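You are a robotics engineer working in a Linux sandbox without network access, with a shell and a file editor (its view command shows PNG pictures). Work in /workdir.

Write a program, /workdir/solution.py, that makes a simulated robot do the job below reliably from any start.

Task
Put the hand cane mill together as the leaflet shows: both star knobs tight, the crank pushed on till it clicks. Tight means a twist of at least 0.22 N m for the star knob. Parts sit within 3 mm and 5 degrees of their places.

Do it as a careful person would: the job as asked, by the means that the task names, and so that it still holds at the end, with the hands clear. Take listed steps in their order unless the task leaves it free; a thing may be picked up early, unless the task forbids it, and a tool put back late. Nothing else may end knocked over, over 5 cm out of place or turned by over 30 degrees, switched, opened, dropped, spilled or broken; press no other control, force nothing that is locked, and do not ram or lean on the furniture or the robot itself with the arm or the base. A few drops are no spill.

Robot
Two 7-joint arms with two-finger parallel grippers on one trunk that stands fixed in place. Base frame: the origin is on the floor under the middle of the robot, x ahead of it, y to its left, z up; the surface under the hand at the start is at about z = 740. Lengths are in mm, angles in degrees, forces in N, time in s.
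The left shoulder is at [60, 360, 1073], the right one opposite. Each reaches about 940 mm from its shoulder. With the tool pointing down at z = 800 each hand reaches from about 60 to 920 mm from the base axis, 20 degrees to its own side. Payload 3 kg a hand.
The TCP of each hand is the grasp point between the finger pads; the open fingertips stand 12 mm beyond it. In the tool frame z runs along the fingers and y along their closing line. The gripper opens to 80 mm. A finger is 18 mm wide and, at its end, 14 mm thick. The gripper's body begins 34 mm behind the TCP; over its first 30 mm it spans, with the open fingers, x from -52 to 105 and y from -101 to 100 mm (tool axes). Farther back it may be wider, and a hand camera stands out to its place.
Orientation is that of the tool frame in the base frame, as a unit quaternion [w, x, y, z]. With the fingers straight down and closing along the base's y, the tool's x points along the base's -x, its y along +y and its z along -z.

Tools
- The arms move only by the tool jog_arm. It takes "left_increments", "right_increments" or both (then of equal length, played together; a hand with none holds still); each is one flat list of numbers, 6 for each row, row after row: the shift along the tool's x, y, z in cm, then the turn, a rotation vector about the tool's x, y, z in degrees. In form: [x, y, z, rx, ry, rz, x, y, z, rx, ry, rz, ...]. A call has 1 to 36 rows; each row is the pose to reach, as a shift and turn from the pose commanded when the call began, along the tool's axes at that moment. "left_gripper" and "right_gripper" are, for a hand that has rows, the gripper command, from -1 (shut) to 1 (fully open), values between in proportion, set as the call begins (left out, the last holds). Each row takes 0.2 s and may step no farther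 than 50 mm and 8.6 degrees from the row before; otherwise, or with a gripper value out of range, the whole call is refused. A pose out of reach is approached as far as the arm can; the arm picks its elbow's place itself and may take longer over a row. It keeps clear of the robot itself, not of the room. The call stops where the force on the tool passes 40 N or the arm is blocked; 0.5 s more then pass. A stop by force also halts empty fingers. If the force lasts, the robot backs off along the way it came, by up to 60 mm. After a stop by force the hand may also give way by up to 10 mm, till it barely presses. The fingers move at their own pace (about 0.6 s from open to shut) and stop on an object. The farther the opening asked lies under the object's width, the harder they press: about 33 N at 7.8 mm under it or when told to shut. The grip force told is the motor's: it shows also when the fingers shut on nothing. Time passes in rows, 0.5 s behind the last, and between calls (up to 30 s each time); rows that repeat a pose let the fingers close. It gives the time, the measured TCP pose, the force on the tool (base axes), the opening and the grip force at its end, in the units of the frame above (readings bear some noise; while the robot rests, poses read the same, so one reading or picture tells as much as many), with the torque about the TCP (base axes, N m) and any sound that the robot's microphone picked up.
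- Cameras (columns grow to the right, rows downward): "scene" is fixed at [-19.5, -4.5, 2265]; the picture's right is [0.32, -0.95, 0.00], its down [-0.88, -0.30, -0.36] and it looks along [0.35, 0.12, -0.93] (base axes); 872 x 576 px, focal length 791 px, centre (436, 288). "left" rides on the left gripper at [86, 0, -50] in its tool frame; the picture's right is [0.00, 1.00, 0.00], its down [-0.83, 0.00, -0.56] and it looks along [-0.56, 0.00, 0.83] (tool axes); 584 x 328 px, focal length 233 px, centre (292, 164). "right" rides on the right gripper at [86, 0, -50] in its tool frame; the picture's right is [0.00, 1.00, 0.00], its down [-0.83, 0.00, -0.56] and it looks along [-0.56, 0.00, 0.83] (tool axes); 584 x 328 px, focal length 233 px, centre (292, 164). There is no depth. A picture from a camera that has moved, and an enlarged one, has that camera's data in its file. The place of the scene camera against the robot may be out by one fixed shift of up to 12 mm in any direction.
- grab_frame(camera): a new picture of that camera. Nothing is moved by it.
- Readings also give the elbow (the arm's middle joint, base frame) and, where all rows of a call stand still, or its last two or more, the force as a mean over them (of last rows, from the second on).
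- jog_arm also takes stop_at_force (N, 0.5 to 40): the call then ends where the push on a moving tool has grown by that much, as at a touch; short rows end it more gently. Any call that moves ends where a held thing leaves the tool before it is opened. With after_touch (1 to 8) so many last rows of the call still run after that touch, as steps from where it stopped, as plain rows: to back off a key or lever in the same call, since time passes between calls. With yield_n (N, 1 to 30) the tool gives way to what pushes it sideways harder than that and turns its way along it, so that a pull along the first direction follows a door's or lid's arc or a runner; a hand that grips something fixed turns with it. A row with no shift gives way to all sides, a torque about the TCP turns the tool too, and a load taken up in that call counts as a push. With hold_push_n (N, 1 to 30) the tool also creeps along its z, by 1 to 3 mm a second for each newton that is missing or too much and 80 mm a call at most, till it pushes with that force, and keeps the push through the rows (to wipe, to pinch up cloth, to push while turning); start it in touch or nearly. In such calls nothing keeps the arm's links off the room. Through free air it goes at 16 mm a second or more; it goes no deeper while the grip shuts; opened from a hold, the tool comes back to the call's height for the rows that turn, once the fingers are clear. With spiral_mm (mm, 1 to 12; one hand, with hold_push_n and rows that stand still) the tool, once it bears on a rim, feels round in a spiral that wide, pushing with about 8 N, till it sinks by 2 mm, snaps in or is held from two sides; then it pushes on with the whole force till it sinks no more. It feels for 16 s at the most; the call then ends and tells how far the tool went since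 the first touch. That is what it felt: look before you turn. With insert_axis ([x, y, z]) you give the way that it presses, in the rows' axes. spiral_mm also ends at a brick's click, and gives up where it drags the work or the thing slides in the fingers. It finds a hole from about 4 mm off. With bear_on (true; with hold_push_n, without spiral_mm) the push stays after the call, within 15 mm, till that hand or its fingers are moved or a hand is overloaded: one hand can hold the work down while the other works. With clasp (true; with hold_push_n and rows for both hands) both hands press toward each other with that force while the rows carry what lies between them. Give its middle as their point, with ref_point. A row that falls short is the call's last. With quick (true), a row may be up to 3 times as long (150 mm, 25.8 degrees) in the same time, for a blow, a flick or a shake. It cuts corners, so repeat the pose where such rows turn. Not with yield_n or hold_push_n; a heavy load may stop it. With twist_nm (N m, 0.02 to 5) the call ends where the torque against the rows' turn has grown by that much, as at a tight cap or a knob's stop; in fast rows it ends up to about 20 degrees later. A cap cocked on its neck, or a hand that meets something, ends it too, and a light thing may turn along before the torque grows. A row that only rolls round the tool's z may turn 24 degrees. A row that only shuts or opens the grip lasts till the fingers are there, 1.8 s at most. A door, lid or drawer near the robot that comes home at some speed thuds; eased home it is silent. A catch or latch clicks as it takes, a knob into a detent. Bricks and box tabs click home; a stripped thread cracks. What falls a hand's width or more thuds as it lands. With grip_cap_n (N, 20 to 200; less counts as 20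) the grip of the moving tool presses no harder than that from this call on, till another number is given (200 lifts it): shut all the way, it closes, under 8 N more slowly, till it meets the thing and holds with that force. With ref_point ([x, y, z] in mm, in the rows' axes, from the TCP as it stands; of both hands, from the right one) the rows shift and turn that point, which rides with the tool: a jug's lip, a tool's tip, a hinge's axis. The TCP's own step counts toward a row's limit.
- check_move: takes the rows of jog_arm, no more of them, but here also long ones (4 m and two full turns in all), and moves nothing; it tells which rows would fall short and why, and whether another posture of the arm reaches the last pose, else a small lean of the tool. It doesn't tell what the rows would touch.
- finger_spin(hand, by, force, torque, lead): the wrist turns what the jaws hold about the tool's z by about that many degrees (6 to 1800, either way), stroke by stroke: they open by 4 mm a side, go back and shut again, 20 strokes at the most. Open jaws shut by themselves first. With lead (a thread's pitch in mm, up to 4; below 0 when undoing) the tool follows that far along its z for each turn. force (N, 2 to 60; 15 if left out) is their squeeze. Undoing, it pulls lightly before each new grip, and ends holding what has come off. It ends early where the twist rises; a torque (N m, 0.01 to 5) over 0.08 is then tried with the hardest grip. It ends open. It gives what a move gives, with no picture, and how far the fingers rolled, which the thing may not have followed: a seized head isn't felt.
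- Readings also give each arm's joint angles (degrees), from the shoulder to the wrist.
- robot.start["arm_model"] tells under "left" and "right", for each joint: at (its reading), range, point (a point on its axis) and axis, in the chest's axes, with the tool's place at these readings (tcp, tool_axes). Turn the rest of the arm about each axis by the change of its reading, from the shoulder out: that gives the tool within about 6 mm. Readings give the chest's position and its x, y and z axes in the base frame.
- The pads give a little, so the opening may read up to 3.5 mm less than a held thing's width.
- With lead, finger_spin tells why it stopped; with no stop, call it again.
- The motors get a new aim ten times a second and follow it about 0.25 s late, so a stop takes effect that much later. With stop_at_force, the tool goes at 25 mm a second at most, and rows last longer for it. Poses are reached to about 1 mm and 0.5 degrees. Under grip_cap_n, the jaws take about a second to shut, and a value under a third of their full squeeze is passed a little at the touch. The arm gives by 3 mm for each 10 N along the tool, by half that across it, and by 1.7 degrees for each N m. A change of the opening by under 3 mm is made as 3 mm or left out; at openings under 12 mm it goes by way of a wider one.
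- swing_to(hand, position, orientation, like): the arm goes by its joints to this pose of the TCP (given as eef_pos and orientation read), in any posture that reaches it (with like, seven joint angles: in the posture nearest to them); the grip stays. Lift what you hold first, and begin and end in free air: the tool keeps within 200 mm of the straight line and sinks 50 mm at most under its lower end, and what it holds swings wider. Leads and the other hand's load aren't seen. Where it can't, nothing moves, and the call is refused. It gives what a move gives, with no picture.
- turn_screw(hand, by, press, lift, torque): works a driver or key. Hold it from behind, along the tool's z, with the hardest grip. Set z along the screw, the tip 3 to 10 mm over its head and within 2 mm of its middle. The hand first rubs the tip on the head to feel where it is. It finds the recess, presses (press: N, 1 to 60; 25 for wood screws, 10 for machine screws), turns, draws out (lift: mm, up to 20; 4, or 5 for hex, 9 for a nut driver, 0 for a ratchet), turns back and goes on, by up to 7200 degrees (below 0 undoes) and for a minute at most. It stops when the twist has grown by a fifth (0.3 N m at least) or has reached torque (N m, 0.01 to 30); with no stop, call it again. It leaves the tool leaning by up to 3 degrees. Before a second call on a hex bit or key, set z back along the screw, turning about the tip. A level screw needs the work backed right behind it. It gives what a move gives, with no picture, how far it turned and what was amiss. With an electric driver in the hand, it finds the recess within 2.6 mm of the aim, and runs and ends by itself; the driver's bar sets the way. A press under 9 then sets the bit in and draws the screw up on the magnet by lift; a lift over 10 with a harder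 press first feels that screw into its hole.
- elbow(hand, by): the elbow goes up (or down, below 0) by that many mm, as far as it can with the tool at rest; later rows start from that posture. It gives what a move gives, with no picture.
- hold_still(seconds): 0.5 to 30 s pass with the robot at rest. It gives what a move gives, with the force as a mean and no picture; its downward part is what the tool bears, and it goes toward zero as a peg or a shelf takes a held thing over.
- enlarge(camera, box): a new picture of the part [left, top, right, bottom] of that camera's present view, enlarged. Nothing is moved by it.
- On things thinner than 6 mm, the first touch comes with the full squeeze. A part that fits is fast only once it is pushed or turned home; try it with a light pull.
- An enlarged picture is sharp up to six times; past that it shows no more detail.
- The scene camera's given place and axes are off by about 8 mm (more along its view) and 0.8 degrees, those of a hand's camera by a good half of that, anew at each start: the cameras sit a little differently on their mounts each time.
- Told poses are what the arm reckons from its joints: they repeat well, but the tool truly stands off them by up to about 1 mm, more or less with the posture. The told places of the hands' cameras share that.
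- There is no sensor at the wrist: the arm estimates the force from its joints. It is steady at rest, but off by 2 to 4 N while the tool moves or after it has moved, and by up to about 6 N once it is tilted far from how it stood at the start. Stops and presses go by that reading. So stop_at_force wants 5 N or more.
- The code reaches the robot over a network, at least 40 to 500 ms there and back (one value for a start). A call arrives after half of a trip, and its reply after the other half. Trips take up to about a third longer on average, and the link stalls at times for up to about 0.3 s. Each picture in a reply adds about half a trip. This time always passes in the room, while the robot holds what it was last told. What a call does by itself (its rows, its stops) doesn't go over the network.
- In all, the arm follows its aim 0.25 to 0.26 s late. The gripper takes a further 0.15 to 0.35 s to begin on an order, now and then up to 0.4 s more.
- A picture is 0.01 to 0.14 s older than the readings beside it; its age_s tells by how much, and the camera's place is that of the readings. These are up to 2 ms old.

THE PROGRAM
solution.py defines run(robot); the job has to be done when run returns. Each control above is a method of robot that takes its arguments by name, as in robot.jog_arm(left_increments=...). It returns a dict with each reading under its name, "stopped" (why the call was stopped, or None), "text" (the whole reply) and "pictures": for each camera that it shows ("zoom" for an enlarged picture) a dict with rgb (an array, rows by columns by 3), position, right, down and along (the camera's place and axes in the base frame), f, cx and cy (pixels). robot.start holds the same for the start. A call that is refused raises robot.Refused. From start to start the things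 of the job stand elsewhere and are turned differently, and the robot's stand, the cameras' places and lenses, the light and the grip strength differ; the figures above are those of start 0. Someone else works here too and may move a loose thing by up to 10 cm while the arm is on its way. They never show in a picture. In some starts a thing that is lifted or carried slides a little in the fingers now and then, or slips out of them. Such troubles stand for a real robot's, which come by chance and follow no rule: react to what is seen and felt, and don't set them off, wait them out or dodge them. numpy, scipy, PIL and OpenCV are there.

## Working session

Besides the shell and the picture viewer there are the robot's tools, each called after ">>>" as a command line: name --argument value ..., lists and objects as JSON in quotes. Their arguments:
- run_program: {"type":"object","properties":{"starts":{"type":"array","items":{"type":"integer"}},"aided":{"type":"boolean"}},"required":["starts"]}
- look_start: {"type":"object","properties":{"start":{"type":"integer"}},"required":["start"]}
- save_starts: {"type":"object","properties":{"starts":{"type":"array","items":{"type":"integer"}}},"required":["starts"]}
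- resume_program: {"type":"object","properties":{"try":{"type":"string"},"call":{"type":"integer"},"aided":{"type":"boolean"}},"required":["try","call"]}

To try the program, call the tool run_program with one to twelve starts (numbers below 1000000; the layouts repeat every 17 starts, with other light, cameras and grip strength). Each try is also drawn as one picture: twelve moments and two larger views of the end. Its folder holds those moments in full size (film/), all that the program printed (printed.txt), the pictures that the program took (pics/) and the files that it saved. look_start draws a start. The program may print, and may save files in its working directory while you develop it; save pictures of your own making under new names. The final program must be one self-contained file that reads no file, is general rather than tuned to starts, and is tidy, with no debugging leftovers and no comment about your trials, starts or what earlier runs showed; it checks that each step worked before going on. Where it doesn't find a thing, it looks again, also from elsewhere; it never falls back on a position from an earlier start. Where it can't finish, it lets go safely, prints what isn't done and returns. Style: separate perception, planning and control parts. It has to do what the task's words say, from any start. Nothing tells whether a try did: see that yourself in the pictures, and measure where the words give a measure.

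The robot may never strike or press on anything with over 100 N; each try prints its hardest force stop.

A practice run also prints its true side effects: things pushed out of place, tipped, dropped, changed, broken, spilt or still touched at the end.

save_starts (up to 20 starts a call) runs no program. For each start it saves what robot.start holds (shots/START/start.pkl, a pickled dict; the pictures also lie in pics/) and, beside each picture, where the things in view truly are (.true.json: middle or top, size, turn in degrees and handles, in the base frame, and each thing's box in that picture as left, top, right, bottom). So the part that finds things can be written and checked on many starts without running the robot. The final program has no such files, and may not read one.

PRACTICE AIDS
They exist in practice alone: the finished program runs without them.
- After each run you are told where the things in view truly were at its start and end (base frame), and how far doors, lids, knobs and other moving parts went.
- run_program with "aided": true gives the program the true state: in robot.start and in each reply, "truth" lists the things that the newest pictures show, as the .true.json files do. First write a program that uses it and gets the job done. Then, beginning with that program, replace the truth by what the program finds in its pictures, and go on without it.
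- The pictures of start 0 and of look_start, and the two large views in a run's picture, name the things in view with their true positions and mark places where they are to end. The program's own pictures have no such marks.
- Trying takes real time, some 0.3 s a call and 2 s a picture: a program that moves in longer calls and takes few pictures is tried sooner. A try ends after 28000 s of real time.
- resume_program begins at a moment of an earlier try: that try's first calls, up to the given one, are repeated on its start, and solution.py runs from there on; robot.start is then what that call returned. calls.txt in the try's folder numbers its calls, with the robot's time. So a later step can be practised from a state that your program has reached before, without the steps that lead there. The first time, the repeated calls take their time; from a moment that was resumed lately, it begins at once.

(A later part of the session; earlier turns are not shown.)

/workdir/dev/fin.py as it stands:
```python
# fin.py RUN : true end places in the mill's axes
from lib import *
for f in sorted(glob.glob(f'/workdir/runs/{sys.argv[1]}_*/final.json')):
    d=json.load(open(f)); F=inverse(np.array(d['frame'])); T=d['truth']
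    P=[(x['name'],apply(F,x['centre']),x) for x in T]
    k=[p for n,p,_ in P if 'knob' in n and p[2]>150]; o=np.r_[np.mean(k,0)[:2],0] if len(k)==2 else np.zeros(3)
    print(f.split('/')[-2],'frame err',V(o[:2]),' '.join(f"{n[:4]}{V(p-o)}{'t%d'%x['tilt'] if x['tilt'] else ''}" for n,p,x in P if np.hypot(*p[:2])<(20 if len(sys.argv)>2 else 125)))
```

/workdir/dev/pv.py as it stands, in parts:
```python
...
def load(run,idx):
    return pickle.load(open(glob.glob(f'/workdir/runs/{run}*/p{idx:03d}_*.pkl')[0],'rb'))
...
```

```bash
cd /workdir && for r in 041 045; do dev/py dev/fin.py $r x | sed 's/shor.*//' | cut -c1-130; done; grep -h "^calib" runs/04[15]_*/log.txt | awk '{print $9,$10,$11,$14}' | tr -d '[]' | paste - - | awk '{printf "%.1f %.1f %.1f %.2f | ", $1-$5,$2-$6,$3-$7,$4-$8}'; echo; cat src/30_search.py
```

```text
041_start34 frame err [0.1 -0.5] juic[-1.0 -1.1 22.4] pulp[-1.0 -1.1 32.4] 
041_start36 frame err [-0.3 -0.4] juic[-1.0 -0.1 22.5] pulp[-0.0 -0.0 32.5] 
041_start37 frame err [0.7 0.6] juic[-0.5 -1.0 22.9] pulp[-0.5 -2.0 32.9] 
041_start38 frame err [0.7 0.1] juic[-0.5 -1.5 22.6] pulp[-0.5 -1.5 32.6] 
041_start39 frame err [0.2 -0.5] juic[-1.1 -1.4 22.5] pulp[-0.1 -1.5 32.5] 
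041_start40 frame err [0.4 -0.1] juic[-0.0 -0.5 22.5] pulp[-0.1 -1.5 32.5] 
041_start41 frame err [0.5 -0.2] juic[0.0 -0.9 22.5] pulp[-0.9 1.1 32.5] 
041_start42 frame err [-0.4 0.9] juic[1.1 1.5 22.8] pulp[1.1 1.5 32.8] 
041_start43 frame err [1.0 -0.5] juic[-1.0 -0.5 23.0] pulp[0.0 -0.5 33.0] 
041_start45 frame err [-0.6 0.2] juic[0.6 -0.9 22.5] pulp[0.5 0.0 32.5] 
045_start46 frame err [-0.3 0.7] juic[0.0 -0.5 22.4] pulp[0.0 -0.5 32.4] 
045_start47 frame err [0.9 -0.3] juic[-0.1 1.5 22.2] pulp[1.0 0.6 32.2] 
045_start48 frame err [0.1 0.8] juic[-0.5 -0.4 23.4] pulp[0.5 -0.5 33.4] 
045_start49 frame err [0.6 0.7] juic[-0.4 -1.0 22.6] pulp[-0.4 -1.0 32.6] 
045_start50 frame err [1.0 -1.4] juic[-0.3 3.0 23.1] pulp[0.7 3.0 33.1] 
045_start51 frame err [-0.1 0.3] juic[-1.0 -0.0 22.8] pulp[0.1 -1.0 32.8] 
045_start52 frame err [0.2 -0.0] juic[-1.5 -0.5 22.4] pulp[-1.5 -0.5 32.4] 
045_start53 frame err [0.0 0.0] juic[-0.7 -0.6 22.6] pulp[0.3 -0.5 32.6] 
045_start5796 frame err [0.0 0.0] juic[0.0 -0.8 22.7] pulp[0.0 -0.8 32.7]
045_start8842 frame err [-0.1 0.1] juic[-1.0 -1.1 22.5] pulp[-0.9 -2.1 32.5] 
0.5 -0.3 0.1 -0.03 | -0.1 0.8 0.2 0.10 | -0.0 -0.2 0.5 -0.37 | 0.7 -1.0 0.1 0.10 | -0.1 -0.5 0.1 0.14 | 0.7 -0.6 0.2 0.01 | -0.1 -0.6 0.2 -0.11 | -0.7 0.7 0.4 -0.01 | 0.5 -0.3 0.5 0.41 | -0.2 0.2 0.3 0.07 | -0.7 0.7 0.1 -0.24 | 0.8 -0.6 0.0 0.05 | 0.1 0.9 0.8 -0.04 | 0.4 0.1 0.1 -0.16 | 1.0 -1.4 0.7 -0.36 | -0.1 -0.0 0.2 0.15 | 0.2 -0.5 0.2 0.09 | 0.3 0.2 0.2 0.29 | -0.4 0.2 0.1 0.04 | -0.2 -0.5 0.3 0.44 | 


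FAIR_MATCH, SHARP_MATCH = 0.22, 0.6
FIXED = 0.001


def grown(mask, pixels):
    side = 2 * int(round(pixels)) + 1
    return cv2.dilate(mask, np.ones((side, side), np.uint8))


def tint_score(view, kind, pose, others=()):
    """The share of a thing's picture that has its tint, less the share of its surroundings that has."""
    free = view.silhouette([*view.blockers, *others]) == 0
    whole, inside = (view.silhouette([(kind.shape, pose)], tint) for tint in (..., kind.tint))
    margin = min(2 + 4 * view.scale(pose[:3, 3]), 20)
    tinted = view.tinted(kind.tint)
    columns, rows = np.round(view.project(view.face(kind.shape, pose, kind.tint, others, 150))).astype(int).T
    inner, outer = tinted[rows, columns], tinted[free & (grown(inside, margin) > grown(whole, 1))]
    return (inner.sum() + 2) / (len(inner) + 3) - outer.sum() / (len(outer) + 0.1 * inside.sum() + 5)


def rated(views, kind, pose, others=()):
    """A thing at a pose, rated by how well the views agree with it. A roller counts as not rolled."""
    if kind in (SHORT_ROLLER, LONG_ROLLER):
        pose = pose @ turn(y=np.degrees(np.arctan2(pose[2, 0], pose[2, 2])))
    agreement = np.concatenate([EdgeMatch(view, kind.shape, pose, 1, others).agreement() for view in views])
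    score = agreement.sum() / (len(agreement) + 5)
    if kind.tint:
        score *= ramp(np.mean([tint_score(view, kind, pose, others) for view in views]), -0.3, 0.9)
    return Thing(kind, pose, score, len(agreement) * score ** 1.7)


def bare_table(view, frame):
    """The pixels of bare table top round the frame: the plain grey stretches that come near it."""
    redness, yellowness, _ = view.hues
    rough = (cv2.blur(view.edges, (3, 3)) > 0.7) | (abs(redness) > 0.18) | (abs(yellowness) > 0.35)
    offsets = abs(apply(inverse(frame.pose), view.ground))[..., :2]
    around, near = ((offsets < limits).all(-1) for limits in ((470, 800), (240, 480)))
    _, labels = cv2.connectedComponents(np.uint8(around > grown(rough | view.hidden, 3)), connectivity=4)
    return np.isin(labels, np.unique(labels[near])) & (labels > 0)


def table_top(view, frame, bare):
    """The space over and under the table, which stands square with the frame."""
    x, y, _ = apply(inverse(frame.pose), view.ground[bare]).T
    return Shape([box((x.min(), x.max()), (y.min(), y.max()), 1000).moved(frame.pose)])


def strangers(view, table, bare, known):
    """The room that unknown things on the table may take up."""
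    explained = grown(np.uint8(bare), 3) | grown(view.silhouette(known), 8) | grown(view.hidden, 14)
    rest = (table.clearance(view.ground.reshape(-1, 3)) < 0).reshape(bare.shape) > explained
    least = np.ones([int(38 * view.scale(table.middle))] * 2, np.uint8)
    count, labels = cv2.connectedComponents(cv2.morphologyEx(np.uint8(rest), cv2.MORPH_OPEN, least))
    outlines = [cv2.convexHull(cv2.findNonZero(np.uint8(labels == label)))[:, 0] for label in range(1, count)]
    return [(Shape([Piece(np.vstack([view.on_level(outline, TABLE + z) for z in (0, 120)]))], 6.0), np.eye(4))
            for outline in outlines]


def hints(view, kind, others):
    """How much each pixel hints at a kind, beyond what the others explain. Bare steel has no tint,
    and shows by its edges or by hiding something green."""
    solids = [*view.blockers, *others]
    free = grown(view.silhouette(solids), 3) == 0
    if kind.tint:
        return view.tinted(kind.tint) * free
    return view.edges * free + (1 - view.tinted("green")) * (grown(1 - view.silhouette(solids, "green"), 2) == 0)


def blobs(views, kind, others, table, heights, most):
    """Points where the views hint at a kind over a patch of its size."""
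    radius = kind.patch[1]
    step = max(radius / 6, 3)
    ahead, aside = np.arange(150, 1250, step), np.arange(-900, 1000, step)
    ground = np.stack(np.meshgrid(ahead, aside, TABLE, indexing="ij"), -1)[:, :, 0]
    signs = [cv2.GaussianBlur(hints(view, kind, others), (0, 0), np.clip(view.scale(ground).min() * step / 2, 0.5, 4))
             for view in views]
    layers = []
    for height in heights:
        flat = np.mean([sample(sign, view.project(ground + (0, 0, height))) for sign, view in zip(signs, views)], 0)
        patch, around = (cv2.GaussianBlur(flat, (0, 0), size * radius / step) for size in (0.6, 1.5))
        layers.append(patch - around)
    contrast = np.max(layers, axis=0)
    ground[..., 2] += np.take(heights, np.argmax(layers, axis=0))
    peaks = (contrast == grown(contrast, radius / step / 1.5)) & (contrast > 0.04)
    spots = ground[peaks][np.argsort(-contrast[peaks])]
    return spots[table.clearance(spots) < -min(0.7 * radius, 45)][:most]


def sweep(view, kind, poses, radius, step, others=(), most=3):
    """The likeliest few of some poses, each tried at all level shifts within a radius."""
    across = np.arange(-(radius // step), radius // step + 1) * step
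    shifts = np.array([(x, y, 0) for x in across for y in across if np.hypot(x, y) <= radius])
    blur = np.clip(step * view.scale(poses[0][:3, 3]), 1, 16)
    bearings = np.array([cv2.GaussianBlur(grown(edges, blur / 2), (0, 0), blur / 2) for edges in view.bearings])
    tinted = view.tinted(kind.tint) if kind.tint else None

    def cells(points):
        pixels = np.clip(np.round(view.project(points + shifts[:, None])).astype(int), 0, view.size - 1)
        return pixels[..., 1], pixels[..., 0]

    tried = []
    for pose in poses:
        points, _, normals = view.outline(kind.shape, pose, others, 160)
        bearing = np.round(np.arctan2(normals[:, 1], normals[:, 0]) / np.pi * BEARINGS).astype(int) % BEARINGS
        scores = bearings[(bearing, *cells(points))].sum(1) / 255 / (len(points) + 5)
        if kind.tint:
            face = view.face(kind.shape, pose, kind.tint, others)
            scores += 0.4 * tinted[cells(face)].sum(1) / (len(face) + 1)
        tried += [(scores[k], shift(*shifts[k]) @ pose) for k in np.argsort(-scores)[:3]]
    chosen = []
    for _, pose in sorted(tried, key=lambda entry: -entry[0]):
        if len(chosen) < most and all(displacement(kind.shape, pose, other) > 2.5 * step for other in chosen):
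            chosen.append(pose)
    return chosen


def displacement(shape, first, second):
    """How far the corner that moves most goes between two poses."""
    return np.linalg.norm(apply(first, shape.corners) - apply(second, shape.corners), axis=1).max()


def standing_slack(level, angle=10):
    return [level, level, FIXED, FIXED, FIXED, angle]


def best(things):
    return max(things, key=lambda thing: thing.evidence)


def search(views, kind, guess, radius, span=360, others=(), free=False):
    """The best match for a thing within a radius of a guess and a span of turns about the vertical.
    Unless it is free, it keeps the height and the tilt of the guess."""
    spot, span = apply(guess, kind.patch[0]), min(span, kind.span(guess))
    step = max(kind.shape.radius / 18, 1.5 / views[-1].scale(spot), 1.5)
    farthest = np.linalg.norm((apply(guess, kind.shape.corners) - spot)[:, :2], axis=1).max()
    count = int(np.radians(span) * farthest / step / 3)
    poses = [shift(*spot) @ turn(z=k * span / (2 * count + 1)) @ shift(*-spot) @ guess
             for k in range(-count, count + 1)]
    slack, reach = ([8, 8, 8, 15, 15, 15], 4 * step) if free else (standing_slack(3 * step, min(span, 10)), 2 * step)
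    fitted = [fit(views, kind.shape, pose, slack, reach, others, shift(*apply(pose, kind.shape.middle)))
              for pose in sweep(views[-1], kind, poses, radius, step, others)]
    return best(rated(views, kind, pose, others) for pose in fitted)


def recognise(views, kind, spot, lies, others):
    """Matches for a thing that lies over the table in each of some ways, where the last view shows a spot."""
    for lie in lies:
        middle = apply(lie, kind.patch[0])
        guess = shift(*views[-1].on_level(views[-1].project(spot), TABLE + middle[2]) - middle) @ lie
        yield search(views, kind, guess, 6 + 0.4 * kind.patch[1], others=others)


def recognise_askew(views, kind, spot, others):
    """Matches for a thing at a spot that may lie on or against something, from views of several sides."""
    for tilt in (*kind.rests, *map(tipped, BALL)):
        guess = shift(*spot - apply(tilt, kind.patch[0])) @ tilt
        yield search(views, kind, guess, 6 + 0.3 * kind.patch[1], others=others, free=True)


def reconsider(views, seen, kinds, others):
    """A match, unless the views clearly favour one of its likes at the same place or itself turned round."""
    middle = seen.kind.shape.middle
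    turned = [seen.pose @ shift(*middle) @ turn(*half_turn) @ shift(*-middle) for half_turn in 180 * np.eye(3)]
    rival = best([rated(views, kind, seen.pose, others) for kind in kinds]
                 + [rated(views, seen.kind, pose, others) for pose in turned])
    return rival if rival.evidence > 1.08 * seen.evidence else seen


def survey(camera, overview, wanted, known, table, tumbled=False):
    """Finds things of the wanted kinds, which may look alike, each at a spot of its own."""
    others = [thing.solid for thing in known]
    kinds = list(dict.fromkeys(wanted))
    first, rows = kinds[0], []
    height, spacing = apply(first.lies[0], first.patch[0])[2], max(first.patch[1], 22)
    for spot in blobs([overview], first, others, table, [height], len(wanted) + 10):
        view = camera.close_up(overview, spot, 2 * max(kind.shape.radius for kind in kinds))
        found = {kind: best(recognise([view], kind, spot, kind.lies if tumbled else kind.lies[:1], others))
                 for kind in kinds}
        row = [replace(found[kind]) for kind in wanted]
        rivals = [other for other in rows if np.linalg.norm(best(row).spot - best(other).spot) < spacing]
        if best(row).convinces and all(best(row).evidence > best(other).evidence for other in rivals):
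            rows = [other for other in rows if other not in rivals] + [row]
        if first.tint and sum(best(row).score > 1.3 * first.chance for row in rows) >= len(wanted):
            break
    if not rows:
        return []
    pairs = linear_sum_assignment([[np.log1p(thing.evidence) for thing in row] for row in rows], maximize=True)
    return [rows[i][j] for i, j in zip(*pairs) if rows[i][j].convinces]
```

```bash
cd /workdir && cat src/40_steps.py; sed -n '95,190p' src/10_shapes.py; sed -n '145,152p' runs/045_start50/log.txt | cut -c1-150; grep -n "remeasure" -A6 dev/hooks.py | head -30
```

```text
# =============================================================================
# Planning
# =============================================================================


class Setback(Exception):
    """Something did not go as planned; the step may be tried again."""


class Mislaid(Setback):
    """A part is not where it was taken to be."""

    def __init__(self, thing, how):
        super().__init__(f"the {thing.kind.name} {how}")
        self.thing = thing


@dataclass(frozen=True, eq=False)
class Seat:
    """A part's place in the axes of its base, the offsets from it at which the hand stops to look
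    on the way in, and how far the part may slide home by itself where the hand can't follow."""
    kind: Kind
    pose: np.ndarray
    stations: tuple
    slide: float = 0.0
    base: Kind = FRAME

    def entries(self, scene):
        """The poses in which the part can be put in."""
        pose = scene.fitted(self.base).pose @ self.pose
        return [pose, pose @ DOWN] if self.kind is CRANK else self.kind.twins(pose)

    def homes(self, scene):
        """The poses in which the part may end: a knob stops at any angle, and the crank swings down."""
        pose = scene.fitted(self.base).pose @ self.pose
        if self.kind is CRANK:
            return [pose @ turn(y=90 + angle) for angle in sorted(range(-30, 31, 2), key=abs)]
        if self.kind.period < 180:
            return [pose @ turn(z=angle) for angle in range(0, int(self.kind.period), 4)]
        return [pose]


def lowered(kind, pose, heights, base=FRAME):
    return Seat(kind, pose, tuple((0, 0, height - pose[2, 3]) for height in heights), base=base)


def in_slots(kind, level, entry, slide):
    """On its way down a slot, a part uses the play to keep off the ends of the rollers."""
    return [Seat(kind, shift(0, side * UPRIGHT, level) @ turn(z=90),
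                 ((0, 0, ABOVE_ALL - level), (0, 0, entry - level), (0, 0.6 * side * (kind is not BUFFER), -1)), slide)
            for side in SIDES]


def tucking(home, side):
    """The poses by which the cover goes into its pocket: a back corner dips in first, and its foot
    is kept against the rim while it is stood up. Each stage is a shift and a turn of that corner."""
    corner = shift(-16, 36 * side)
    stages = [(3, -2.2, 13, -3, -9), (3, -2.2, 2.7, -3, -9), (-2.5, 2.5, 2.7, -3, -9), (-3, 2.2, 2.7, 0, -9),
              (-4, 1, 2.7, 0, -4.5), (-5, 0, 2, 0, 0), (0, 0, -1, 0, 0)]
    return [home @ corner @ screw([x, y * side, z, roll * side, pitch, 0]) @ inverse(corner)
            for x, y, z, roll, pitch in stages]


LOWER_AXIS, UPPER_AXIS = 72.0, 121.0
ABOVE_ALL = STUD_TOP + 22
THREAD_TOP = 172.6
PAN_SEAT = lowered(PAN, shift(z=PLATE) @ turn(z=90), (ABOVE_ALL, 24, PLATE - 1))
LEAFLET_STEPS = [
    [PAN_SEAT],
    [lowered(SIEVE, shift(z=PAN_LEDGE), (ABOVE_ALL, 30, PAN_LEDGE - 1), base=PAN)],
    in_slots(LOW_BLOCK, LOWER_AXIS - 18, POST_TOP + 4, 80),
    [lowered(SHORT_ROLLER, shift(z=LOWER_AXIS), (ABOVE_ALL + 20, LOWER_AXIS + 28, LOWER_AXIS - 1))],
    in_slots(TALL_BLOCK, LOWER_AXIS, POST_TOP + 4, 30),
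    [lowered(LONG_ROLLER, shift(z=UPPER_AXIS), (ABOVE_ALL + 20, UPPER_AXIS + 28, UPPER_AXIS - 1))],
    in_slots(PINNED_BLOCK, UPPER_AXIS, POST_TOP + 4, 22),
    in_slots(BUFFER, UPPER_AXIS + 18, UPPER_AXIS + 35, 6),
    [lowered(BRIDGE, shift(z=POST_TOP) @ turn(z=90), (ABOVE_ALL, STUD_TOP + 4, POST_TOP - 1))],
    [lowered(KNOB, shift(side * STUD, side * UPRIGHT, POST_TOP + 10), (ABOVE_ALL, STUD_TOP + 4, THREAD_TOP - 1.5))
     for side in SIDES],
    [Seat(COVER, shift(0, POCKET, PLATE) @ turn(z=-90), ((0, 8, 200), (0, 8, 40), (0, 0, 16)))],
    [Seat(CRANK, shift(0, 21 - LONG_SHAFT, UPPER_AXIS), ((0, -48, 0), (0, -26, 0), (0, -11, 0)))],
]


@dataclass(frozen=True, eq=False)
class Grip:
    """The tool's pose in a part's axes, the width between the pads, and by how much that may turn out otherwise."""
    pose: np.ndarray
    width: float
    play: float = 0.0


def from_above(width, point, headings, offsets=(0,)):
    return [Grip(shift(*point) @ turn(z=angle) @ DOWN @ shift(x=offset), width)
            for angle in headings for offset in offsets]


def about_pads(pads, angle, tilt):
    """The tool's pose with the middle of its pads at a point, at some heading and tilt about the closing line."""
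    return shift(*pads) @ turn(z=angle) @ DOWN @ turn(y=tilt) @ shift(z=-5)


def all_round(width, points, headings, play=0.0):
    """Grips from every side about a closing line."""
    return [Grip(about_pads(point, angle, tilt), width, play)
            for point, angle, tilt in itertools.product(points, headings, range(-180, 180, 6))]


def block_moving_grips(height):
    deep, shallow = (6.8, height - 6.8), (height - 0.5,)
    return (all_round(25, itertools.product([0], (-9, 0, 9), deep), [90])
            + all_round(38, itertools.product((-10, 10), [0], deep), [0], 1)
            + all_round(25, itertools.product([0], (-15, 15), shallow), [90], 3)
            + all_round(38, itertools.product((-15, -6, 6, 15), [0], shallow), [0], 3))


def pan_moving_grips():
    """By a wall or, where it stands on its side, from its bottom to its rim."""
    across = all_round(23.5, itertools.product((-37, 37), [11.75], (0, 48)), [0, 180], 2)
    return (all_round(2.5, [(0, 53.75, 22)], [0, 180]) + all_round(2.5, [(41.75, 0, 17)], [90, -90])
            + [replace(grip, pose=turn(x=90) @ grip.pose) for grip in across])


def roller_moving_grips():
    return all_round(43.6, [(0, 12, 0)], [90, -90]) + all_round(43.6, [(0, -14, 0), (0, 34, 0)], [90, -90], 8)


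def rough_grips(thing):
    """Grips at any heading over a small part's middle; the part may turn as the fingers shut."""
    corners = apply(thing.pose, thing.kind.shape.corners)
    pads = (*thing.middle[:2], corners[:, 2].max() - 6.5)
    tools = [about_pads(pads, angle, tilt) for angle in range(0, 360, 15) for tilt in range(-45, 46, 15)]
    grips = [Grip(inverse(thing.pose) @ tool, 2 * abs((corners - pads) @ tool[:3, 1]).max(), ROUGH) for tool in tools]
    return [grip for grip in grips if grip.width < 72]


ROUGH = 30.0

# The grips with which a part can be put into its seat.
FITTING_GRIPS = {
    PAN: from_above(2.5, (0, 53.75, 26.5), [0, 180]),
    SIEVE: from_above(4.8, (0, 0, 17.5), [0], (4.3, 2, 6.6)),
    LOW_BLOCK: from_above(25, (0, 0, 20.8), [90], (-10, 10)),
    TALL_BLOCK: from_above(25, (0, 0, 50), [90], (-10, 10)),
    PINNED_BLOCK: from_above(25, (0, 0, 20.8), [90], (-8, 8)),
    SHORT_ROLLER: from_above(43.6, (0, 4, 3), [-90]),
    LONG_ROLLER: from_above(43.6, (0, 4, 3), [-90]),
    BUFFER: from_above(22, (0, 0, 18), [0]),
    BRIDGE: from_above(58, (0, 0, 13.5), [0]),
    KNOB: from_above(32.5, (0, 0, 24), [90]),
    COVER: from_above(72, (-7, 0, 145), [0]),
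    CRANK: [Grip(side @ shift(0, -7.5, 9.5) @ turn(x=21) @ turn(z=-90) @ DOWN, 24) for side in (turn(), DOWN)],
}

# Further grips, with which a part can be moved to a better place on the table.
MOVING_GRIPS = {
    PAN: pan_moving_grips(),
    SIEVE: all_round(4.8, [(0, 0, 14)], [0]) + all_round(76.4, itertools.product([0], (-40, -20, 20, 40), [1.4]), [90]),
    LOW_BLOCK: block_moving_grips(17.8),
    TALL_BLOCK: block_moving_grips(49),
    PINNED_BLOCK: block_moving_grips(17.8) + all_round(8, [(0, 0, 27)], range(0, 180, 30), 4),
    SHORT_ROLLER: roller_moving_grips(),
    LONG_ROLLER: roller_moving_grips(),
    BUFFER: all_round(22, [(0, 0, 11)], [0]),
    BRIDGE: (all_round(58, [(0, 0, 10.5)], [0])
             + all_round(58, itertools.product((-45, -22, 22, 45), [0], [10.5]), [0], 8)),
    KNOB: all_round(32.5, [(0, 0, 20)], [90]) + all_round(36, [(0, 0, 17), (0, 0, 21)], [0], 3),
    COVER: (all_round(72, itertools.product([0], [0], (133, 10, 72)), [0, 180])
            + all_round(32, itertools.product([0], (-30, 30), (133, 10, 72)), [90, -90], 2)
            + all_round(2, itertools.product([9], (-35, 35), (110, 25, 72)), [0, 180], 6)),
    CRANK: all_round(7, [(55, -20, 0)], [0, 180]) + all_round(22.8, [(88.7, -42, 0)], [90, -90], 3),
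}

@dataclass(frozen=True, eq=False)
class Kind:
    """A sort of thing. It looks the same after a turn of one period about its upright and, if reversible,
    upside down. It is laid out at a level over the table; on the table it can lie in any of its tilts.
    A match found by searching has to beat the score that chance can give its outline."""
    name: str
    shape: Shape
    tint: str
    count: int = 1
    period: float = 180.0
    reversible: bool = False
    level: float = 0.0
    tilts: tuple = (turn(),)
    chance: float = 0.3

    @cached_property
    def patch(self):
        """The middle and the radius of the part that has the tint."""
        places, _, tints = self.shape.skin
        places = places[tints == (self.tint or "")]
        return places.mean(0), 1.2 * np.sqrt(places.var(0).sum())

    @cached_property
    def rests(self):
        """Its poses on a level at height zero, from the right way up to upside down."""
        return [self.shape.grounded(tilt) for tilt in self.tilts]

    @cached_property
    def lies(self):
        """Its poses at any level, beginning with the one in which it is laid out."""
        return [shift(z=self.level)] * (self.level > 0) + self.rests

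    def twins(self, pose):
        """The poses in which it is just the same as in this one."""
        ways_up = [pose] + [pose @ self.shape.grounded(DOWN)] * self.reversible
        return [way_up @ turn(z=angle) for way_up in ways_up for angle in np.arange(0, 360, max(self.period, 15))]

    def span(self, pose):
        """The turn about the vertical after which it looks the same, in this pose."""
        return self.period if abs(pose[2, 2]) > 0.99 else 360


ROUND = 1.0
ON_ITS_SIDES = (turn(), turn(y=90), turn(x=90))
FRAME = Kind("frame", frame_shape(), "green", period=360, chance=0.22)
PAN = Kind("juice pan", pan_shape(), None, tilts=(*ON_ITS_SIDES, DOWN), chance=0.35)
SIEVE = Kind("pulp sieve", Shape([box(38.2, 50.2, (0, 2.8)), box(17, 2.4, (2.8, 20.7))], 2.0), None,
             tilts=(turn(), turn(x=159.5)), chance=0.35)
LOW_BLOCK = Kind("low bearing block", block_shape(17.8, True, False), "brass", 2,
                 tilts=(*ON_ITS_SIDES, DOWN), chance=0.4)
TALL_BLOCK = replace(LOW_BLOCK, name="tall bearing block", shape=block_shape(49, True, True),
                     reversible=True, tilts=ON_ITS_SIDES)
PINNED_BLOCK = replace(LOW_BLOCK, name="pinned bearing block", shape=block_shape(17.8, False, True, pin=True),
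                       tilts=(*ON_ITS_SIDES, turn(y=130), turn(x=143)))
SHORT_ROLLER = Kind("short roller", roller_shape(74), "black", period=360, level=35.8,
                    tilts=(turn(x=1.7),), chance=0.22)
LONG_ROLLER = replace(SHORT_ROLLER, name="long roller", shape=roller_shape(LONG_SHAFT))
BUFFER = Kind("rubber buffer", Shape([lathe([(9.6, 0), (11, 2), (11, 14), (9.6, 16)], "red")], 1.0), "red", 2, ROUND,
              reversible=True, tilts=(turn(), turn(y=90)))
BRIDGE = Kind("bridge plate", bridge_shape(), "green", reversible=True, level=14)
KNOB = Kind("star knob", knob_shape(), "black", 2, 60, tilts=(turn(), turn(y=64), turn(y=90), DOWN))
COVER = Kind("gear cover", cover_shape(), "yellow", period=360, tilts=(*ON_ITS_SIDES, turn(y=-90), turn(x=-90), DOWN))
CRANK = Kind("crank", crank_shape(), "wood", period=360, tilts=(turn(-2.2, 1.4), turn(-2.2, -1.4) @ DOWN))
RACK = Kind("roller rack", rack_shape(), "wood", chance=0.22)
LEAFLET = Kind("leaflet", leaflet_shape(), "print", period=360, chance=0.2)
STAND = Kind("bridge stand", Shape([box(46, 29, (0, 14), "wood")], 3.0), "wood")


@dataclass(eq=False)
class Thing:
    """A thing of some kind. Its score tells how well it matched the pictures, and its evidence also how much
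    of them it explained. A doubtful thing has to be looked at from several sides before it is taken."""
    kind: Kind
    pose: np.ndarray
    score: float = 0.0
    evidence: float = 0.0
    loose: bool = True
    doubtful: bool = False

    @property
    def convinces(self):
        return self.score > self.kind.chance

    @property
    def solid(self):
        return self.kind.shape, self.pose

    @property
    def middle(self):
        return apply(self.pose, self.kind.shape.middle)

    @property
    def spot(self):
        return apply(self.pose, self.kind.patch[0])

  193 370s l jog_a n1 {'gripper': -0.68} [552.9 173.0 778.3] F [1 0 -0] M [0.03 0.13 -0.02] w 13.0 q [9 29 10 130 -14 22 -56] 
  194 373s l jog_a n14  [551.4 172.9 966.1] F [0 -2 -1] M [0.13 0.09 -0.03] w 13.0 q [4 4 17 130 -2 46 -64] 
confirm pulp s True 0.44 vis 0.80 [-1.8 -1.8 0.0 0.1 0.0 -0.4] truth-est [-0.6 3.5 0.8] tilt 0 <23>
==== STEP 2 low bearing block call 196 t 373.0
PLAN low bearing block left seat from [681 26] to [555 111 793] cost 2+6 w 25 lean 0
  198 382s l jog_a n22 {'gripper': -0.03} [672.1 22.3 825.9] F [-1 1 -1] M [-0.14 -0.28 0.17] w 39.0 q [11 47 22 90 -22 48 -118] 
inspect low be  0.62 [-1.5 0.5 -0.0 -0.0 0.0 -0.0] truth-est [0.2 0.6 0.1] tilt 0 <24>
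  201 387s l jog_a n14 {'stop_at_force': 8.0} [671.2 20.1 760.4] F [0 -1 -0] M [0.10 -0.05 0.05] w 39.0 q [12 54 20 87 -24 43 -118] 
15:_wrap(Scene,'remeasure',None,lambda r,b,s,views,th:_log('remeasure',th.kind.name[:6],r is not th.pose,_d(th.pose,r)))
16-_wrap(Scene,'touch_up',lambda s,v,th:th.pose,lambda r,b,s,views,th:_log('touch_up',th.kind.name[:6],_d(b,th.pose)))
17-_wrap(Scene,'confirm',lambda s,v,th,*a:th.pose,lambda r,b,s,views,th,*a:_log('confirm',th.kind.name[:6],r,'%.2f'%th.score,'vis %.2f'%share_in_sight(views[0].eye,th,s.solids(th)+views[0].blockers),_d(b,th.pose),_tr(th),_shot('conf',views,[th.solid],(s,th,b))))
18-_wrap(Scene,'leads',None,lambda r,b,s,views,kind,place:_log('leads',kind.name[:6],[_v(p,0) for p in r],_shot('leads',views,[],(s,kind))))
19-_wrap(Scene,'identify',None,lambda r,b,s,views,kind,spot,g:_log('identify',kind.name[:6],_v(spot,0),r,*((s.things[-1].kind.name[:6],'%.2f'%s.things[-1].score,_v(s.things[-1].middle,0),'up',_v(s.things[-1].pose[2,:3],2),_tr(s.things[-1])) if r else ()),_shot('id',views,[s.things[-1].solid]*int(r),(s,kind,spot,g,r))))
20-_wrap(Planner,'next_transfer',None,lambda p,b,*a:_log('PLAN',p.thing.kind.name,p.hand,'seat' if p.seat else 'MOVE','from',_v(p.take.pose[:2,3],0),'to',_v(p.leave.pose[:3,3],0),'cost %.0f+%.0f'%(p.take.cost,p.leave.cost),'w',p.grip.width,'lean %.0f'%lean(p.take.pose@p.grip.pose)))
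```

```bash
cd /workdir && for f in runs/04[15]_*/log.txt; do echo -n "$(echo $f | cut -d/ -f2) "; grep -h "^confirm \(juice\|pulp\)" $f | sed 's/confirm //; s/vis [0-9.]* //; s/ tilt.*//; s/True //' | tr '\n' '|' ; echo; done | cut -c1-220; ls runs/045_start50/dbg | head -5
```

```text
041_start34 juice  0.57 [-0.9 -2.0 0.0 -0.0 0.0 -0.3] truth-est [-0.8 -0.5 0.6]|pulp s 0.73 [1.3 -0.2 -0.0 0.0 -0.0 0.2] truth-est [-1.1 -1.8 -0.2]|
041_start36 juice  0.62 [-1.0 -0.4 0.0 -0.0 0.0 0.7] truth-est [-1.6 -0.5 0.7]|pulp s 0.68 [1.8 -0.3 -0.0 0.1 -0.0 0.1] truth-est [-0.5 -2.4 -0.1]|
041_start37 juice  0.62 [-2.2 0.5 0.0 -0.0 -0.0 0.9] truth-est [-0.3 0.8 1.1]|pulp s 0.71 [0.2 -0.6 -0.0 0.0 -0.0 0.1] truth-est [-0.5 -0.7 0.4]|
041_start38 juice  0.61 [-1.3 -1.6 -0.0 0.0 0.0 0.5] truth-est [-0.3 -0.1 0.9]|pulp s 0.70 [-0.1 -0.5 -0.0 0.0 -0.0 -0.6] truth-est [-0.6 -0.1 0.1]|
041_start39 juice  0.61 [-1.6 -0.5 0.0 -0.0 0.0 1.7] truth-est [-0.4 -0.4 0.7]|pulp s 0.67 [-0.1 0.2 -0.0 0.1 -0.0 -0.3] truth-est [0.4 -1.1 -0.3]|
041_start40 juice  0.62 [-0.2 -0.9 0.0 0.0 -0.1 0.6] truth-est [0.5 0.5 0.7]|pulp s 0.70 [-0.1 -0.1 -0.0 0.1 -0.0 -0.6] truth-est [-0.2 -0.6 -0.1]|
041_start41 juice  0.70 [-2.5 0.8 0.0 -0.0 -0.1 0.8] truth-est [0.3 1.4 0.7]|pulp s 0.64 [-1.3 2.1 -0.0 0.0 0.0 -0.2] truth-est [1.4 1.8 0.1]|
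041_start42 juice  False 0.58 [-0.0 0.0 0.0 -0.0 0.0 -0.0] truth-est [-1.4 1.4 1.1]|juice  False 0.47 [-0.0 0.0 0.0 -0.0 0.0 -0.0] truth-est [-1.4 1.4 1.1]|juice  0.55 [2.3 -0.2 0.0 0.1 -0.0 -0.5] truth-est [-1.6 -0.9 1.
041_start43 juice  0.72 [-0.9 -0.9 0.0 0.0 0.0 -1.6] truth-est [0.2 -0.1 1.2]|pulp s 0.66 [-0.2 -0.2 -0.1 0.1 -0.1 -0.2] truth-est [0.6 -0.3 0.5]|
041_start45 juice  False 0.61 [0.0 -0.0 0.0 0.0 0.0 -0.0] truth-est [-0.1 -1.7 0.7]|juice  0.52 [-1.6 -1.6 0.0 0.0 0.0 2.0] truth-est [-1.6 -0.1 0.7]|pulp s 0.72 [1.3 -0.2 -0.0 0.1 -0.0 -0.3] truth-est [-0.4 -0.7 -0.2]|
045_start46 juice  0.61 [1.6 -0.5 -0.1 -0.0 -0.1 1.6] truth-est [-0.7 -2.4 0.7]|pulp s 0.74 [1.0 0.4 -0.0 0.1 -0.0 -0.0] truth-est [0.2 -0.7 -0.1]|
045_start47 juice  0.57 [-0.6 -0.8 0.0 -0.0 0.0 0.5] truth-est [0.2 -0.1 0.5]|pulp s 0.68 [2.1 -0.7 -0.0 0.1 -0.0 -1.7] truth-est [0.2 -1.0 -0.3]|
045_start48 juice  0.59 [0.4 -1.5 -0.1 -0.1 -0.0 1.5] truth-est [-0.9 -0.1 1.7]|pulp s 0.69 [0.5 -1.4 0.0 0.1 -0.0 -0.6] truth-est [-0.6 -0.5 0.7]|
045_start49 juice  0.60 [-2.1 -0.1 0.1 -0.0 -0.1 0.9] truth-est [0.3 1.8 0.7]|pulp s 0.71 [-0.0 0.4 -0.0 0.1 -0.0 -0.2] truth-est [-0.2 0.1 0.0]|
045_start50 juice  0.55 [-0.2 -2.0 0.0 0.1 -0.0 -0.7] truth-est [-1.4 -2.2 1.3]|pulp s 0.44 [-1.8 -1.8 0.0 0.1 0.0 -0.4] truth-est [-0.6 3.5 0.8]|
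045_start51 juice  0.59 [-1.0 -0.6 0.1 -0.0 -0.0 -0.1] truth-est [-0.5 1.4 0.9]|pulp s 0.69 [0.1 -0.4 -0.0 0.1 -0.0 -0.1] truth-est [-0.4 -0.3 0.1]|
045_start52 juice  0.63 [0.5 0.2 -0.0 -0.0 -0.0 0.8] truth-est [0.0 1.0 0.7]|pulp s 0.68 [0.7 1.8 0.0 -0.1 0.0 0.3] truth-est [0.6 -0.4 -0.3]|
045_start53 juice  0.67 [-2.0 -0.7 0.0 0.0 -0.1 0.2] truth-est [-0.4 0.5 0.9]|pulp s 0.69 [0.6 -0.3 -0.0 0.1 -0.0 -0.1] truth-est [-0.1 -1.0 0.1]|
045_start5796 juice  0.50 [0.4 0.7 -0.0 0.0 0.0 -1.5] truth-est [0.8 -0.2 1.0]|pulp s 0.68 [-0.1 0.2 0.0 0.0 0.0 -0.1] truth-est [0.2 -0.5 -0.0]|
045_start8842 juice  0.64 [-0.6 -0.9 0.1 -0.1 -0.0 -0.5] truth-est [-1.0 -0.3 0.7]|pulp s 0.68 [0.2 -0.5 -0.0 0.1 -0.0 -0.3] truth-est [-0.7 -1.1 -0.0]|
001.jpg
001.pkl
002.jpg
002.pkl
003.jpg
```

```bash
cd /workdir && sed -n '1,60p' src/10_shapes.py; cat runs/045_start50/final.json | python3 -c "
import json,sys
d=json.load(sys.stdin)
for x in d['truth'][:3]: print(x)"; python3 dev/mont.py view/a.jpg 2 1.0 runs/045_start50/dbg/00{7,8}.jpg runs/045_start50/dbg/02{2,3}.jpg
```

```text
# The mill's axes: the origin is on the table midway between the uprights, y runs
# along the rollers towards the gears and z is up.
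SIDES = (-1, 1)
UPRIGHT = 58.5
STUD = 21.35
POCKET = 93.8
PLATE = 10.0
PAN_LEDGE = 12.0
POST_TOP = 155.0
STUD_TOP = 179.5
LONG_SHAFT = 100.0
PITCH = 1.25


def frame_shape():
    pieces = [loft([(70.2, (-80.1, 117.6), 0), (70.2, (-80.1, 117.6), 6.1), (66.3, (-76.2, 113.7), PLATE)], "green")]
    for side in SIDES:
        thick = side * UPRIGHT + np.array([-7.8, 7.8])
        pieces.append(loft([(44.5, thick, PLATE), (28.8, thick, 51.8)], "green"))
        for post in SIDES:
            wide, narrow = (post * np.array([inner, 28.8]) for inner in (13.9, 15.5))
            top, tip = (STUD_TOP, 3.0) if post == side else (164.4, 2.5)
            pieces += [loft([(wide, thick, 51.8), (wide, thick, 150.9), (narrow, thick, POST_TOP)], "green"),
                       lathe([(3.8, POST_TOP), (3.8, top - 2), (tip, top)], at=(post * STUD, side * UPRIGHT), sides=16),
                       lathe([(5.2, PLATE), (5.2, 12)], at=(post * 58.5, 17.2 + side * 83.7), sides=12)]
        pieces += [box((side * 57.05, side * 61.4), 29.9, (PLATE, 15), "green"),
                   box((side * 37.3, side * 41.2), (72.1, 115.5), (PLATE, 16.3), "green"),
                   box(41.2, (POCKET + side * 17.15, POCKET + side * 21.7), (PLATE, 16.3), "green")]
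    return Shape(pieces, 2.5)


def pan_shape():
    outer = np.array([(43.3, 50.4), (41.9, 53.6), (38.7, 55), (-38.7, 55), (-41.9, 53.6), (-43.3, 50.4)])
    outer = np.vstack([outer, -outer])
    inner = outer * [0.936, 0.95]
    rings = [(outer, 0), (outer, 22), (outer * [0.97, 0.976], 23.5), (inner, 22), (inner, 0)]
    walls = [Piece([(*ring[k - j], z) for ring, z in rings for j in (0, 1)]) for k in range(len(outer))]
    ledges = [box(40, (side * 46, side * 52.5), (2, PAN_LEDGE)) for side in SIDES]
    return Shape([box(41, 53, (0, 2)), *walls, *ledges], 2.5)


def block_shape(height, top_groove, bottom_groove, pin=False):
    angles = np.linspace(0, np.pi, 7)
    across, deep = 6.5 * np.cos(angles), 6.5 * np.sin(angles)
    pieces = [Piece([(12.5 * end, across[j], z) for end in SIDES for j in (k, k + 1)
                     for z in (deep[j] * bottom_groove, height - deep[j] * top_groove)], "brass") for k in range(6)]
    for side in SIDES:
        pieces.append(box(12.5, (side * 6.5, side * 13), (0, height), "brass"))
        pieces += [box((end * 8.75, end * 12.5), (side * 13, side * 19), (0, height), "brass") for end in SIDES]
    if pin:
        pieces.append(lathe([(4, height), (4, 28), (2.7, 30)], "brass", sides=16))
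    return Shape(pieces, 1.2)


def roller_shape(shaft):
    pieces = [rod(21.8, -44, 44), rod(5.8, 44, 80.2), rod(25.5, 80.2, 93.5, "black"),
              lathe([(5.8, -44), (5.8, 2 - shaft), (4.8, -shaft)])]
    return Shape([piece.moved(turn(x=-90)) for piece in pieces], 2.0)
{'name': 'juice pan', 'centre': [552.0, 171.0, 762.0], 'size': [86.0, 110.0, 24.0], 'yaw': 93.0, 'tilt': 0, 'foot_top_z': [750.0, 774.0]}
{'name': 'pulp sieve', 'centre': [553.0, 171.0, 772.0], 'size': [77.0, 101.0, 21.0], 'yaw': -87.0, 'tilt': 0, 'foot_top_z': [762.0, 783.0]}
{'name': 'low bearing block', 'centre': [555.0, 110.0, 803.0], 'size': [25.0, 38.0, 18.0], 'yaw': 93.0, 'tilt': 0, 'foot_top_z': [794.0, 812.0]}
```

View /workdir/view/a.jpg

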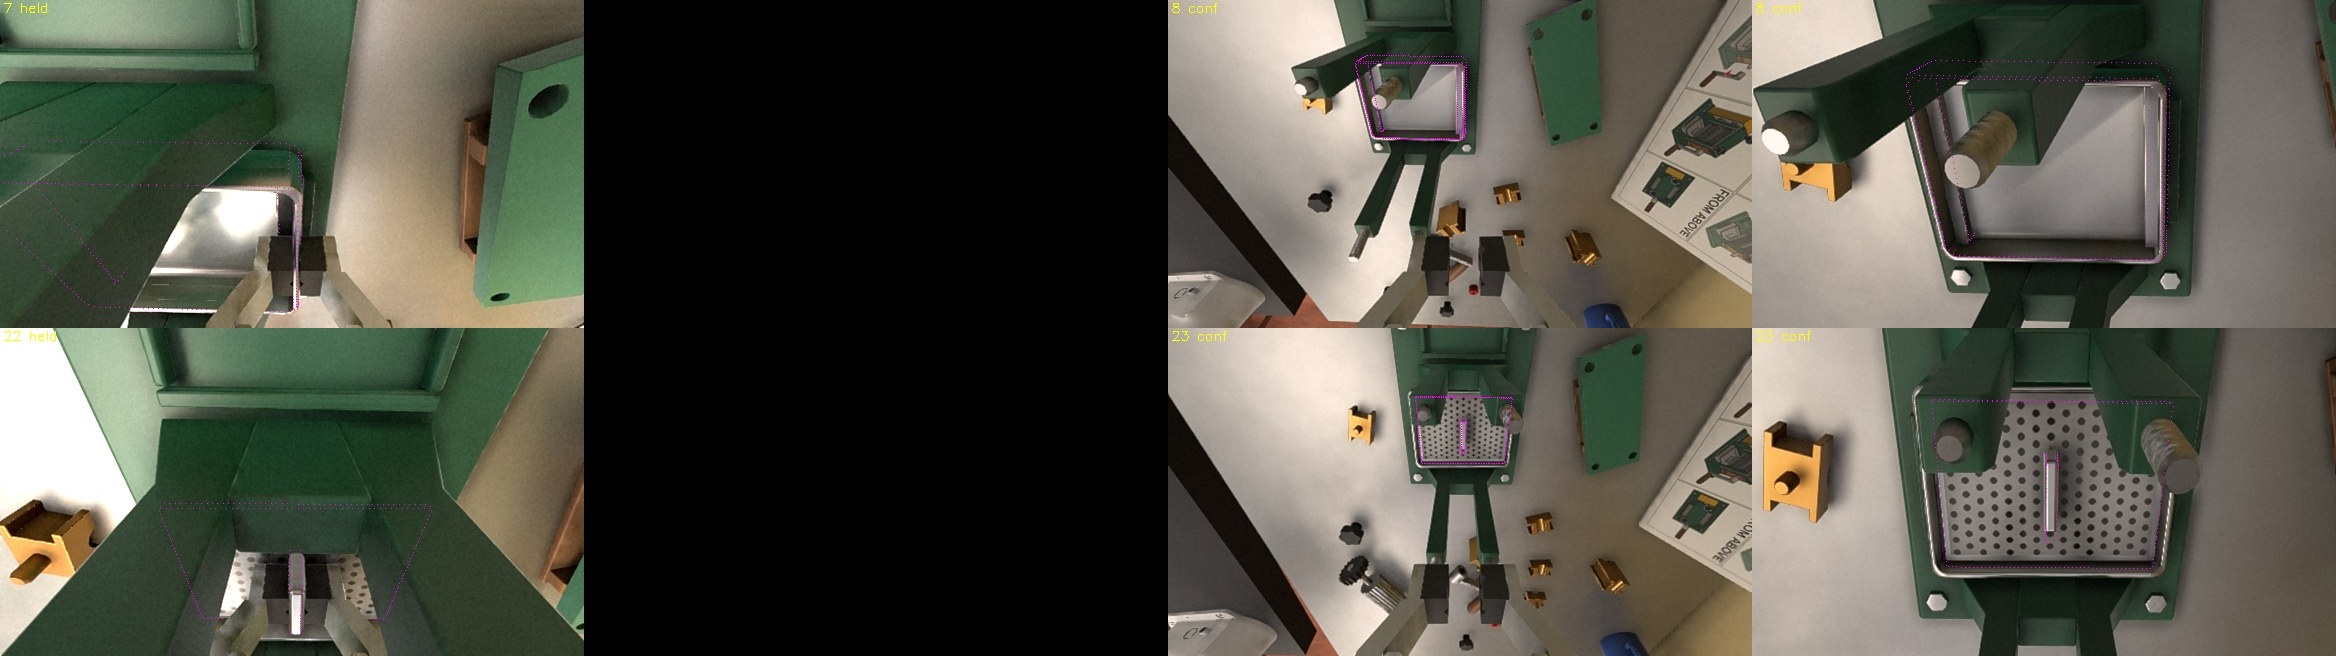

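```bash
cd /workdir && cat dev/lib.py | head -50; grep -n "def _shot" -A14 dev/debug.py | cut -c1-220; cat src/20_view.py | sed -n '150,240p'
```

```text
import sys,glob,pickle,json,time,os; sys.path.insert(0,'/workdir/dev')
from pv import load; from mont import mont
for f in sorted(glob.glob('/workdir/src/*.py')): exec(compile(open(f).read(),f,'exec'))
np.set_printoptions(suppress=True,precision=2,linewidth=170)
def draw(view,items,z=1,col=(255,0,255)):
    im=cv2.resize(view.rgb[:,:,::-1],None,fx=z,fy=z,interpolation=cv2.INTER_CUBIC)
    im=np.clip(im*max(1,100/im.mean()),0,255).astype(np.uint8)
    for shape,pose in items:
        for u,v in (view.outline(shape,pose,most=4000)[1]+.5)*z: im[int(v),int(u)]=col
    return im
def scene_pics(s):
    return [pickle.load(open(f,'rb')) for f in sorted(glob.glob(f'/workdir/runs/007_start{s}/p0*.pkl'))]
def truth(s): return json.load(open(f'/workdir/shots/{s}/pics/000_scene.true.json'))['things']

_dbg=open('/workdir/dev/debug.py').read(); exec(_dbg[:_dbg.index('_run=run')])
def dbg(run,i): return _undump(f"/workdir/runs/{run.replace('_','_start')}/dbg/{i:03d}.pkl")
def level(p,z): return shift(*p[:2,3],z)@turn(z=heading(p))
V=_v
import re
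def entries(run,pat):
    for f in sorted(glob.glob(f'/workdir/runs/{run}_start*/log.txt')):
        r=f.split('/')[-2].replace('start','')
        for l in open(f):
            if re.match(pat,l) and (m:=re.search(r'<(\d+)>',l)): yield r,int(m[1]),l.strip()
def picture(run,name):
    f=f"/workdir/runs/{run.replace('_','_start')}/pics/{name}"; j=json.load(open(f+'.json')); j['rgb']=cv2.imread(f+'.png')[:,:,::-1].copy(); return j
View.cast=np.float32([0,0]); Camera.cast=np.zeros(2)
54:def _shot(tag,views,solids,data=None):
55-    _os.makedirs('dbg',exist_ok=True); _G.img+=1; ims=[]
56-    for v in views:
57-        im=v.rgb[:,:,::-1]; im=np.clip(im*max(1,100/im.mean()),0,255).astype(np.uint8)
58-        for sh,po in solids:
59-            for u,w in v.outline(sh,po,most=1500)[1]+.5: im[int(w),int(u)]=(255,0,255)
60-        cv2.putText(im,f'{_G.img} {tag}',(3,12),0,.45,(0,255,255)); ims.append(im)
61-    cv2.imwrite(f'dbg/{_G.img:03d}.jpg',np.hstack(ims),[1,88])
62-    if data is not None: _dump((views,data),f'dbg/{_G.img:03d}.pkl')
63-    return f'<{_G.img}>'
64-def _wrap(owner,name,before=None,after=None):
65-    d=owner if isinstance(owner,dict) else None
66-    if not (name in d if d else hasattr(owner,name)): return
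67-    f=d[name] if d else getattr(owner,name)
68-    def g(*a,**k):
        return mask

    @cached_property
    def hidden(self):
        return self.silhouette(self.blockers)

    def unhidden(self, points, shape, pose, others):
        """Which points of a shape are in the picture with nothing known in front of them."""
        return self.shows(self.project(points)) & in_sight(self.eye, points, shape, pose, [*self.blockers, *others])

    def outline(self, shape, pose, others=(), most=1500):
        """The visible edge points of a shape: places, pixels and unit normals in the picture."""
        place, along, first, second = shape.edges
        sight = apply(inverse(pose), self.eye) - place
        front, back = (first * sight).sum(1) > 0, (second * sight).sum(1) > 0
        drawn = np.flatnonzero((front != back) | (front & ((first * second).sum(1) < 0.6)))
        drawn = thinned(drawn[self.shows(self.project(apply(pose, place[drawn])))], most)
        lifted = place[drawn] + 0.2 * unit(first[drawn] + second[drawn])
        drawn = drawn[self.unhidden(apply(pose, lifted), shape, pose, others)]
        points = apply(pose, place[drawn])
        pixels = self.project(points)
        tangents = self.project(points + along[drawn] @ pose[:3, :3].T) - pixels
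        broadside = np.linalg.norm(tangents, axis=1) > 0.25 * self.scale(points)
        return points[broadside], pixels[broadside], unit(tangents[broadside])[:, ::-1] * [1, -1]

    def face(self, shape, pose, tint, others=(), most=40):
        """Visible points of a shape's skin that have a tint."""
        places, normals, tints = shape.skin
        facing = (normals * unit(apply(inverse(pose), self.eye) - places)).sum(1) > 0.3
        chosen = thinned(np.flatnonzero(facing & (tints == tint)), most)
        points = apply(pose, places[chosen] + 0.2 * normals[chosen])
        return points[self.unhidden(points, shape, pose, others)]


class EdgeMatch:
    """The edges of a picture that lie near the visible edges of a shape."""

    def __init__(self, view, shape, pose, reach, others=()):
        self.view = view
        self.points, pixels, normals = view.outline(shape, pose, others)
        self.scale = view.scale(self.points)
        flat = (pixels - view.centre) / view.focal
        self.pull = np.c_[normals, -(normals * flat).sum(1)] @ view.pose[:3, :3].T
        self.gaps = self.strengths = np.zeros((len(pixels), 1))
        if len(pixels):
            self._find_peaks(pixels, normals, int(np.clip(reach * self.scale.max(), 3, 60)) + 2)

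    def _find_peaks(self, pixels, normals, span):
        steps = np.arange(-span, span + 1)
        lines = pixels[:, None] + steps[:, None] * normals[:, None]
        tangents = (normals[:, ::-1] * [1, -1])[:, None]
        across, down = (sum(sample(slope, lines + k * tangents) for k in (-2, 0, 2)) / 3 for slope in self.view.slopes)
        nx, ny = normals.astype(np.float32).T[:, :, None, None]
        steep = np.linalg.norm(across * nx + down * ny, axis=2)
        askew = np.linalg.norm(across * ny - down * nx, axis=2)[:, 1:-1]
        before, here, after = steep[:, :-2], steep[:, 1:-1], steep[:, 2:]
        strength = edge_strength(here, askew) * ((here >= before) & (here > after))
        gaps = steps[1:-1] + np.clip((after - before) / (2 * np.maximum(2 * here - before - after, 1e-6)), -1, 1)
        best = np.argsort(-strength, axis=1)[:, :6]
        self.strengths = np.take_along_axis(strength, best, 1)
        self.gaps = np.take_along_axis(gaps, best, 1) / self.scale[:, None]

    def levers(self, pose):
        """How far each edge point moves across its edge for a small screw in the axes of a pose."""
        pull = self.pull @ pose[:3, :3]
        return np.c_[pull, np.radians(np.cross(apply(inverse(pose), self.points), pull))]

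    def vote(self, moved, spread):
        """The gap that each point has to close and the weight of that, after it has moved so far."""
        spread = np.hypot(spread, 0.5 / self.scale)
        odds = self.strengths * np.exp(-0.5 * ((self.gaps - moved[:, None]) / spread[:, None]) ** 2)
        total = odds.sum(1)
        return (odds * self.gaps).sum(1) / (total + 1e-9), total / (total + 0.25) / spread ** 2 / (6 + len(total) / 25)

    def agreement(self):
        """For each point, how well an edge of the picture lies on it, from 0 to 1."""
        spread = np.hypot(0.4, 0.7 / self.scale)[:, None]
        return (self.strengths * np.exp(-0.5 * (self.gaps / spread) ** 2)).max(1) / self.view.clarity


def settle(matches, levers, offset, slack, reach):
    """The step of some parameters that lays the edges on the pictures', held back by their slack."""
    step = np.zeros(len(slack))
    for spread in np.geomspace(max(reach / 2, 0.25), max(reach / 6, 0.2), 8):
        stiffness, force = np.diag(slack ** -2.0), -offset / slack ** 2
        for match, lever in zip(matches, levers):
            gap, weight = match.vote(lever @ step, spread)
            stiffness += lever.T @ (lever * weight[:, None])
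            force += lever.T @ (gap * weight)
        step = np.linalg.solve(stiffness, force)
    return step
```

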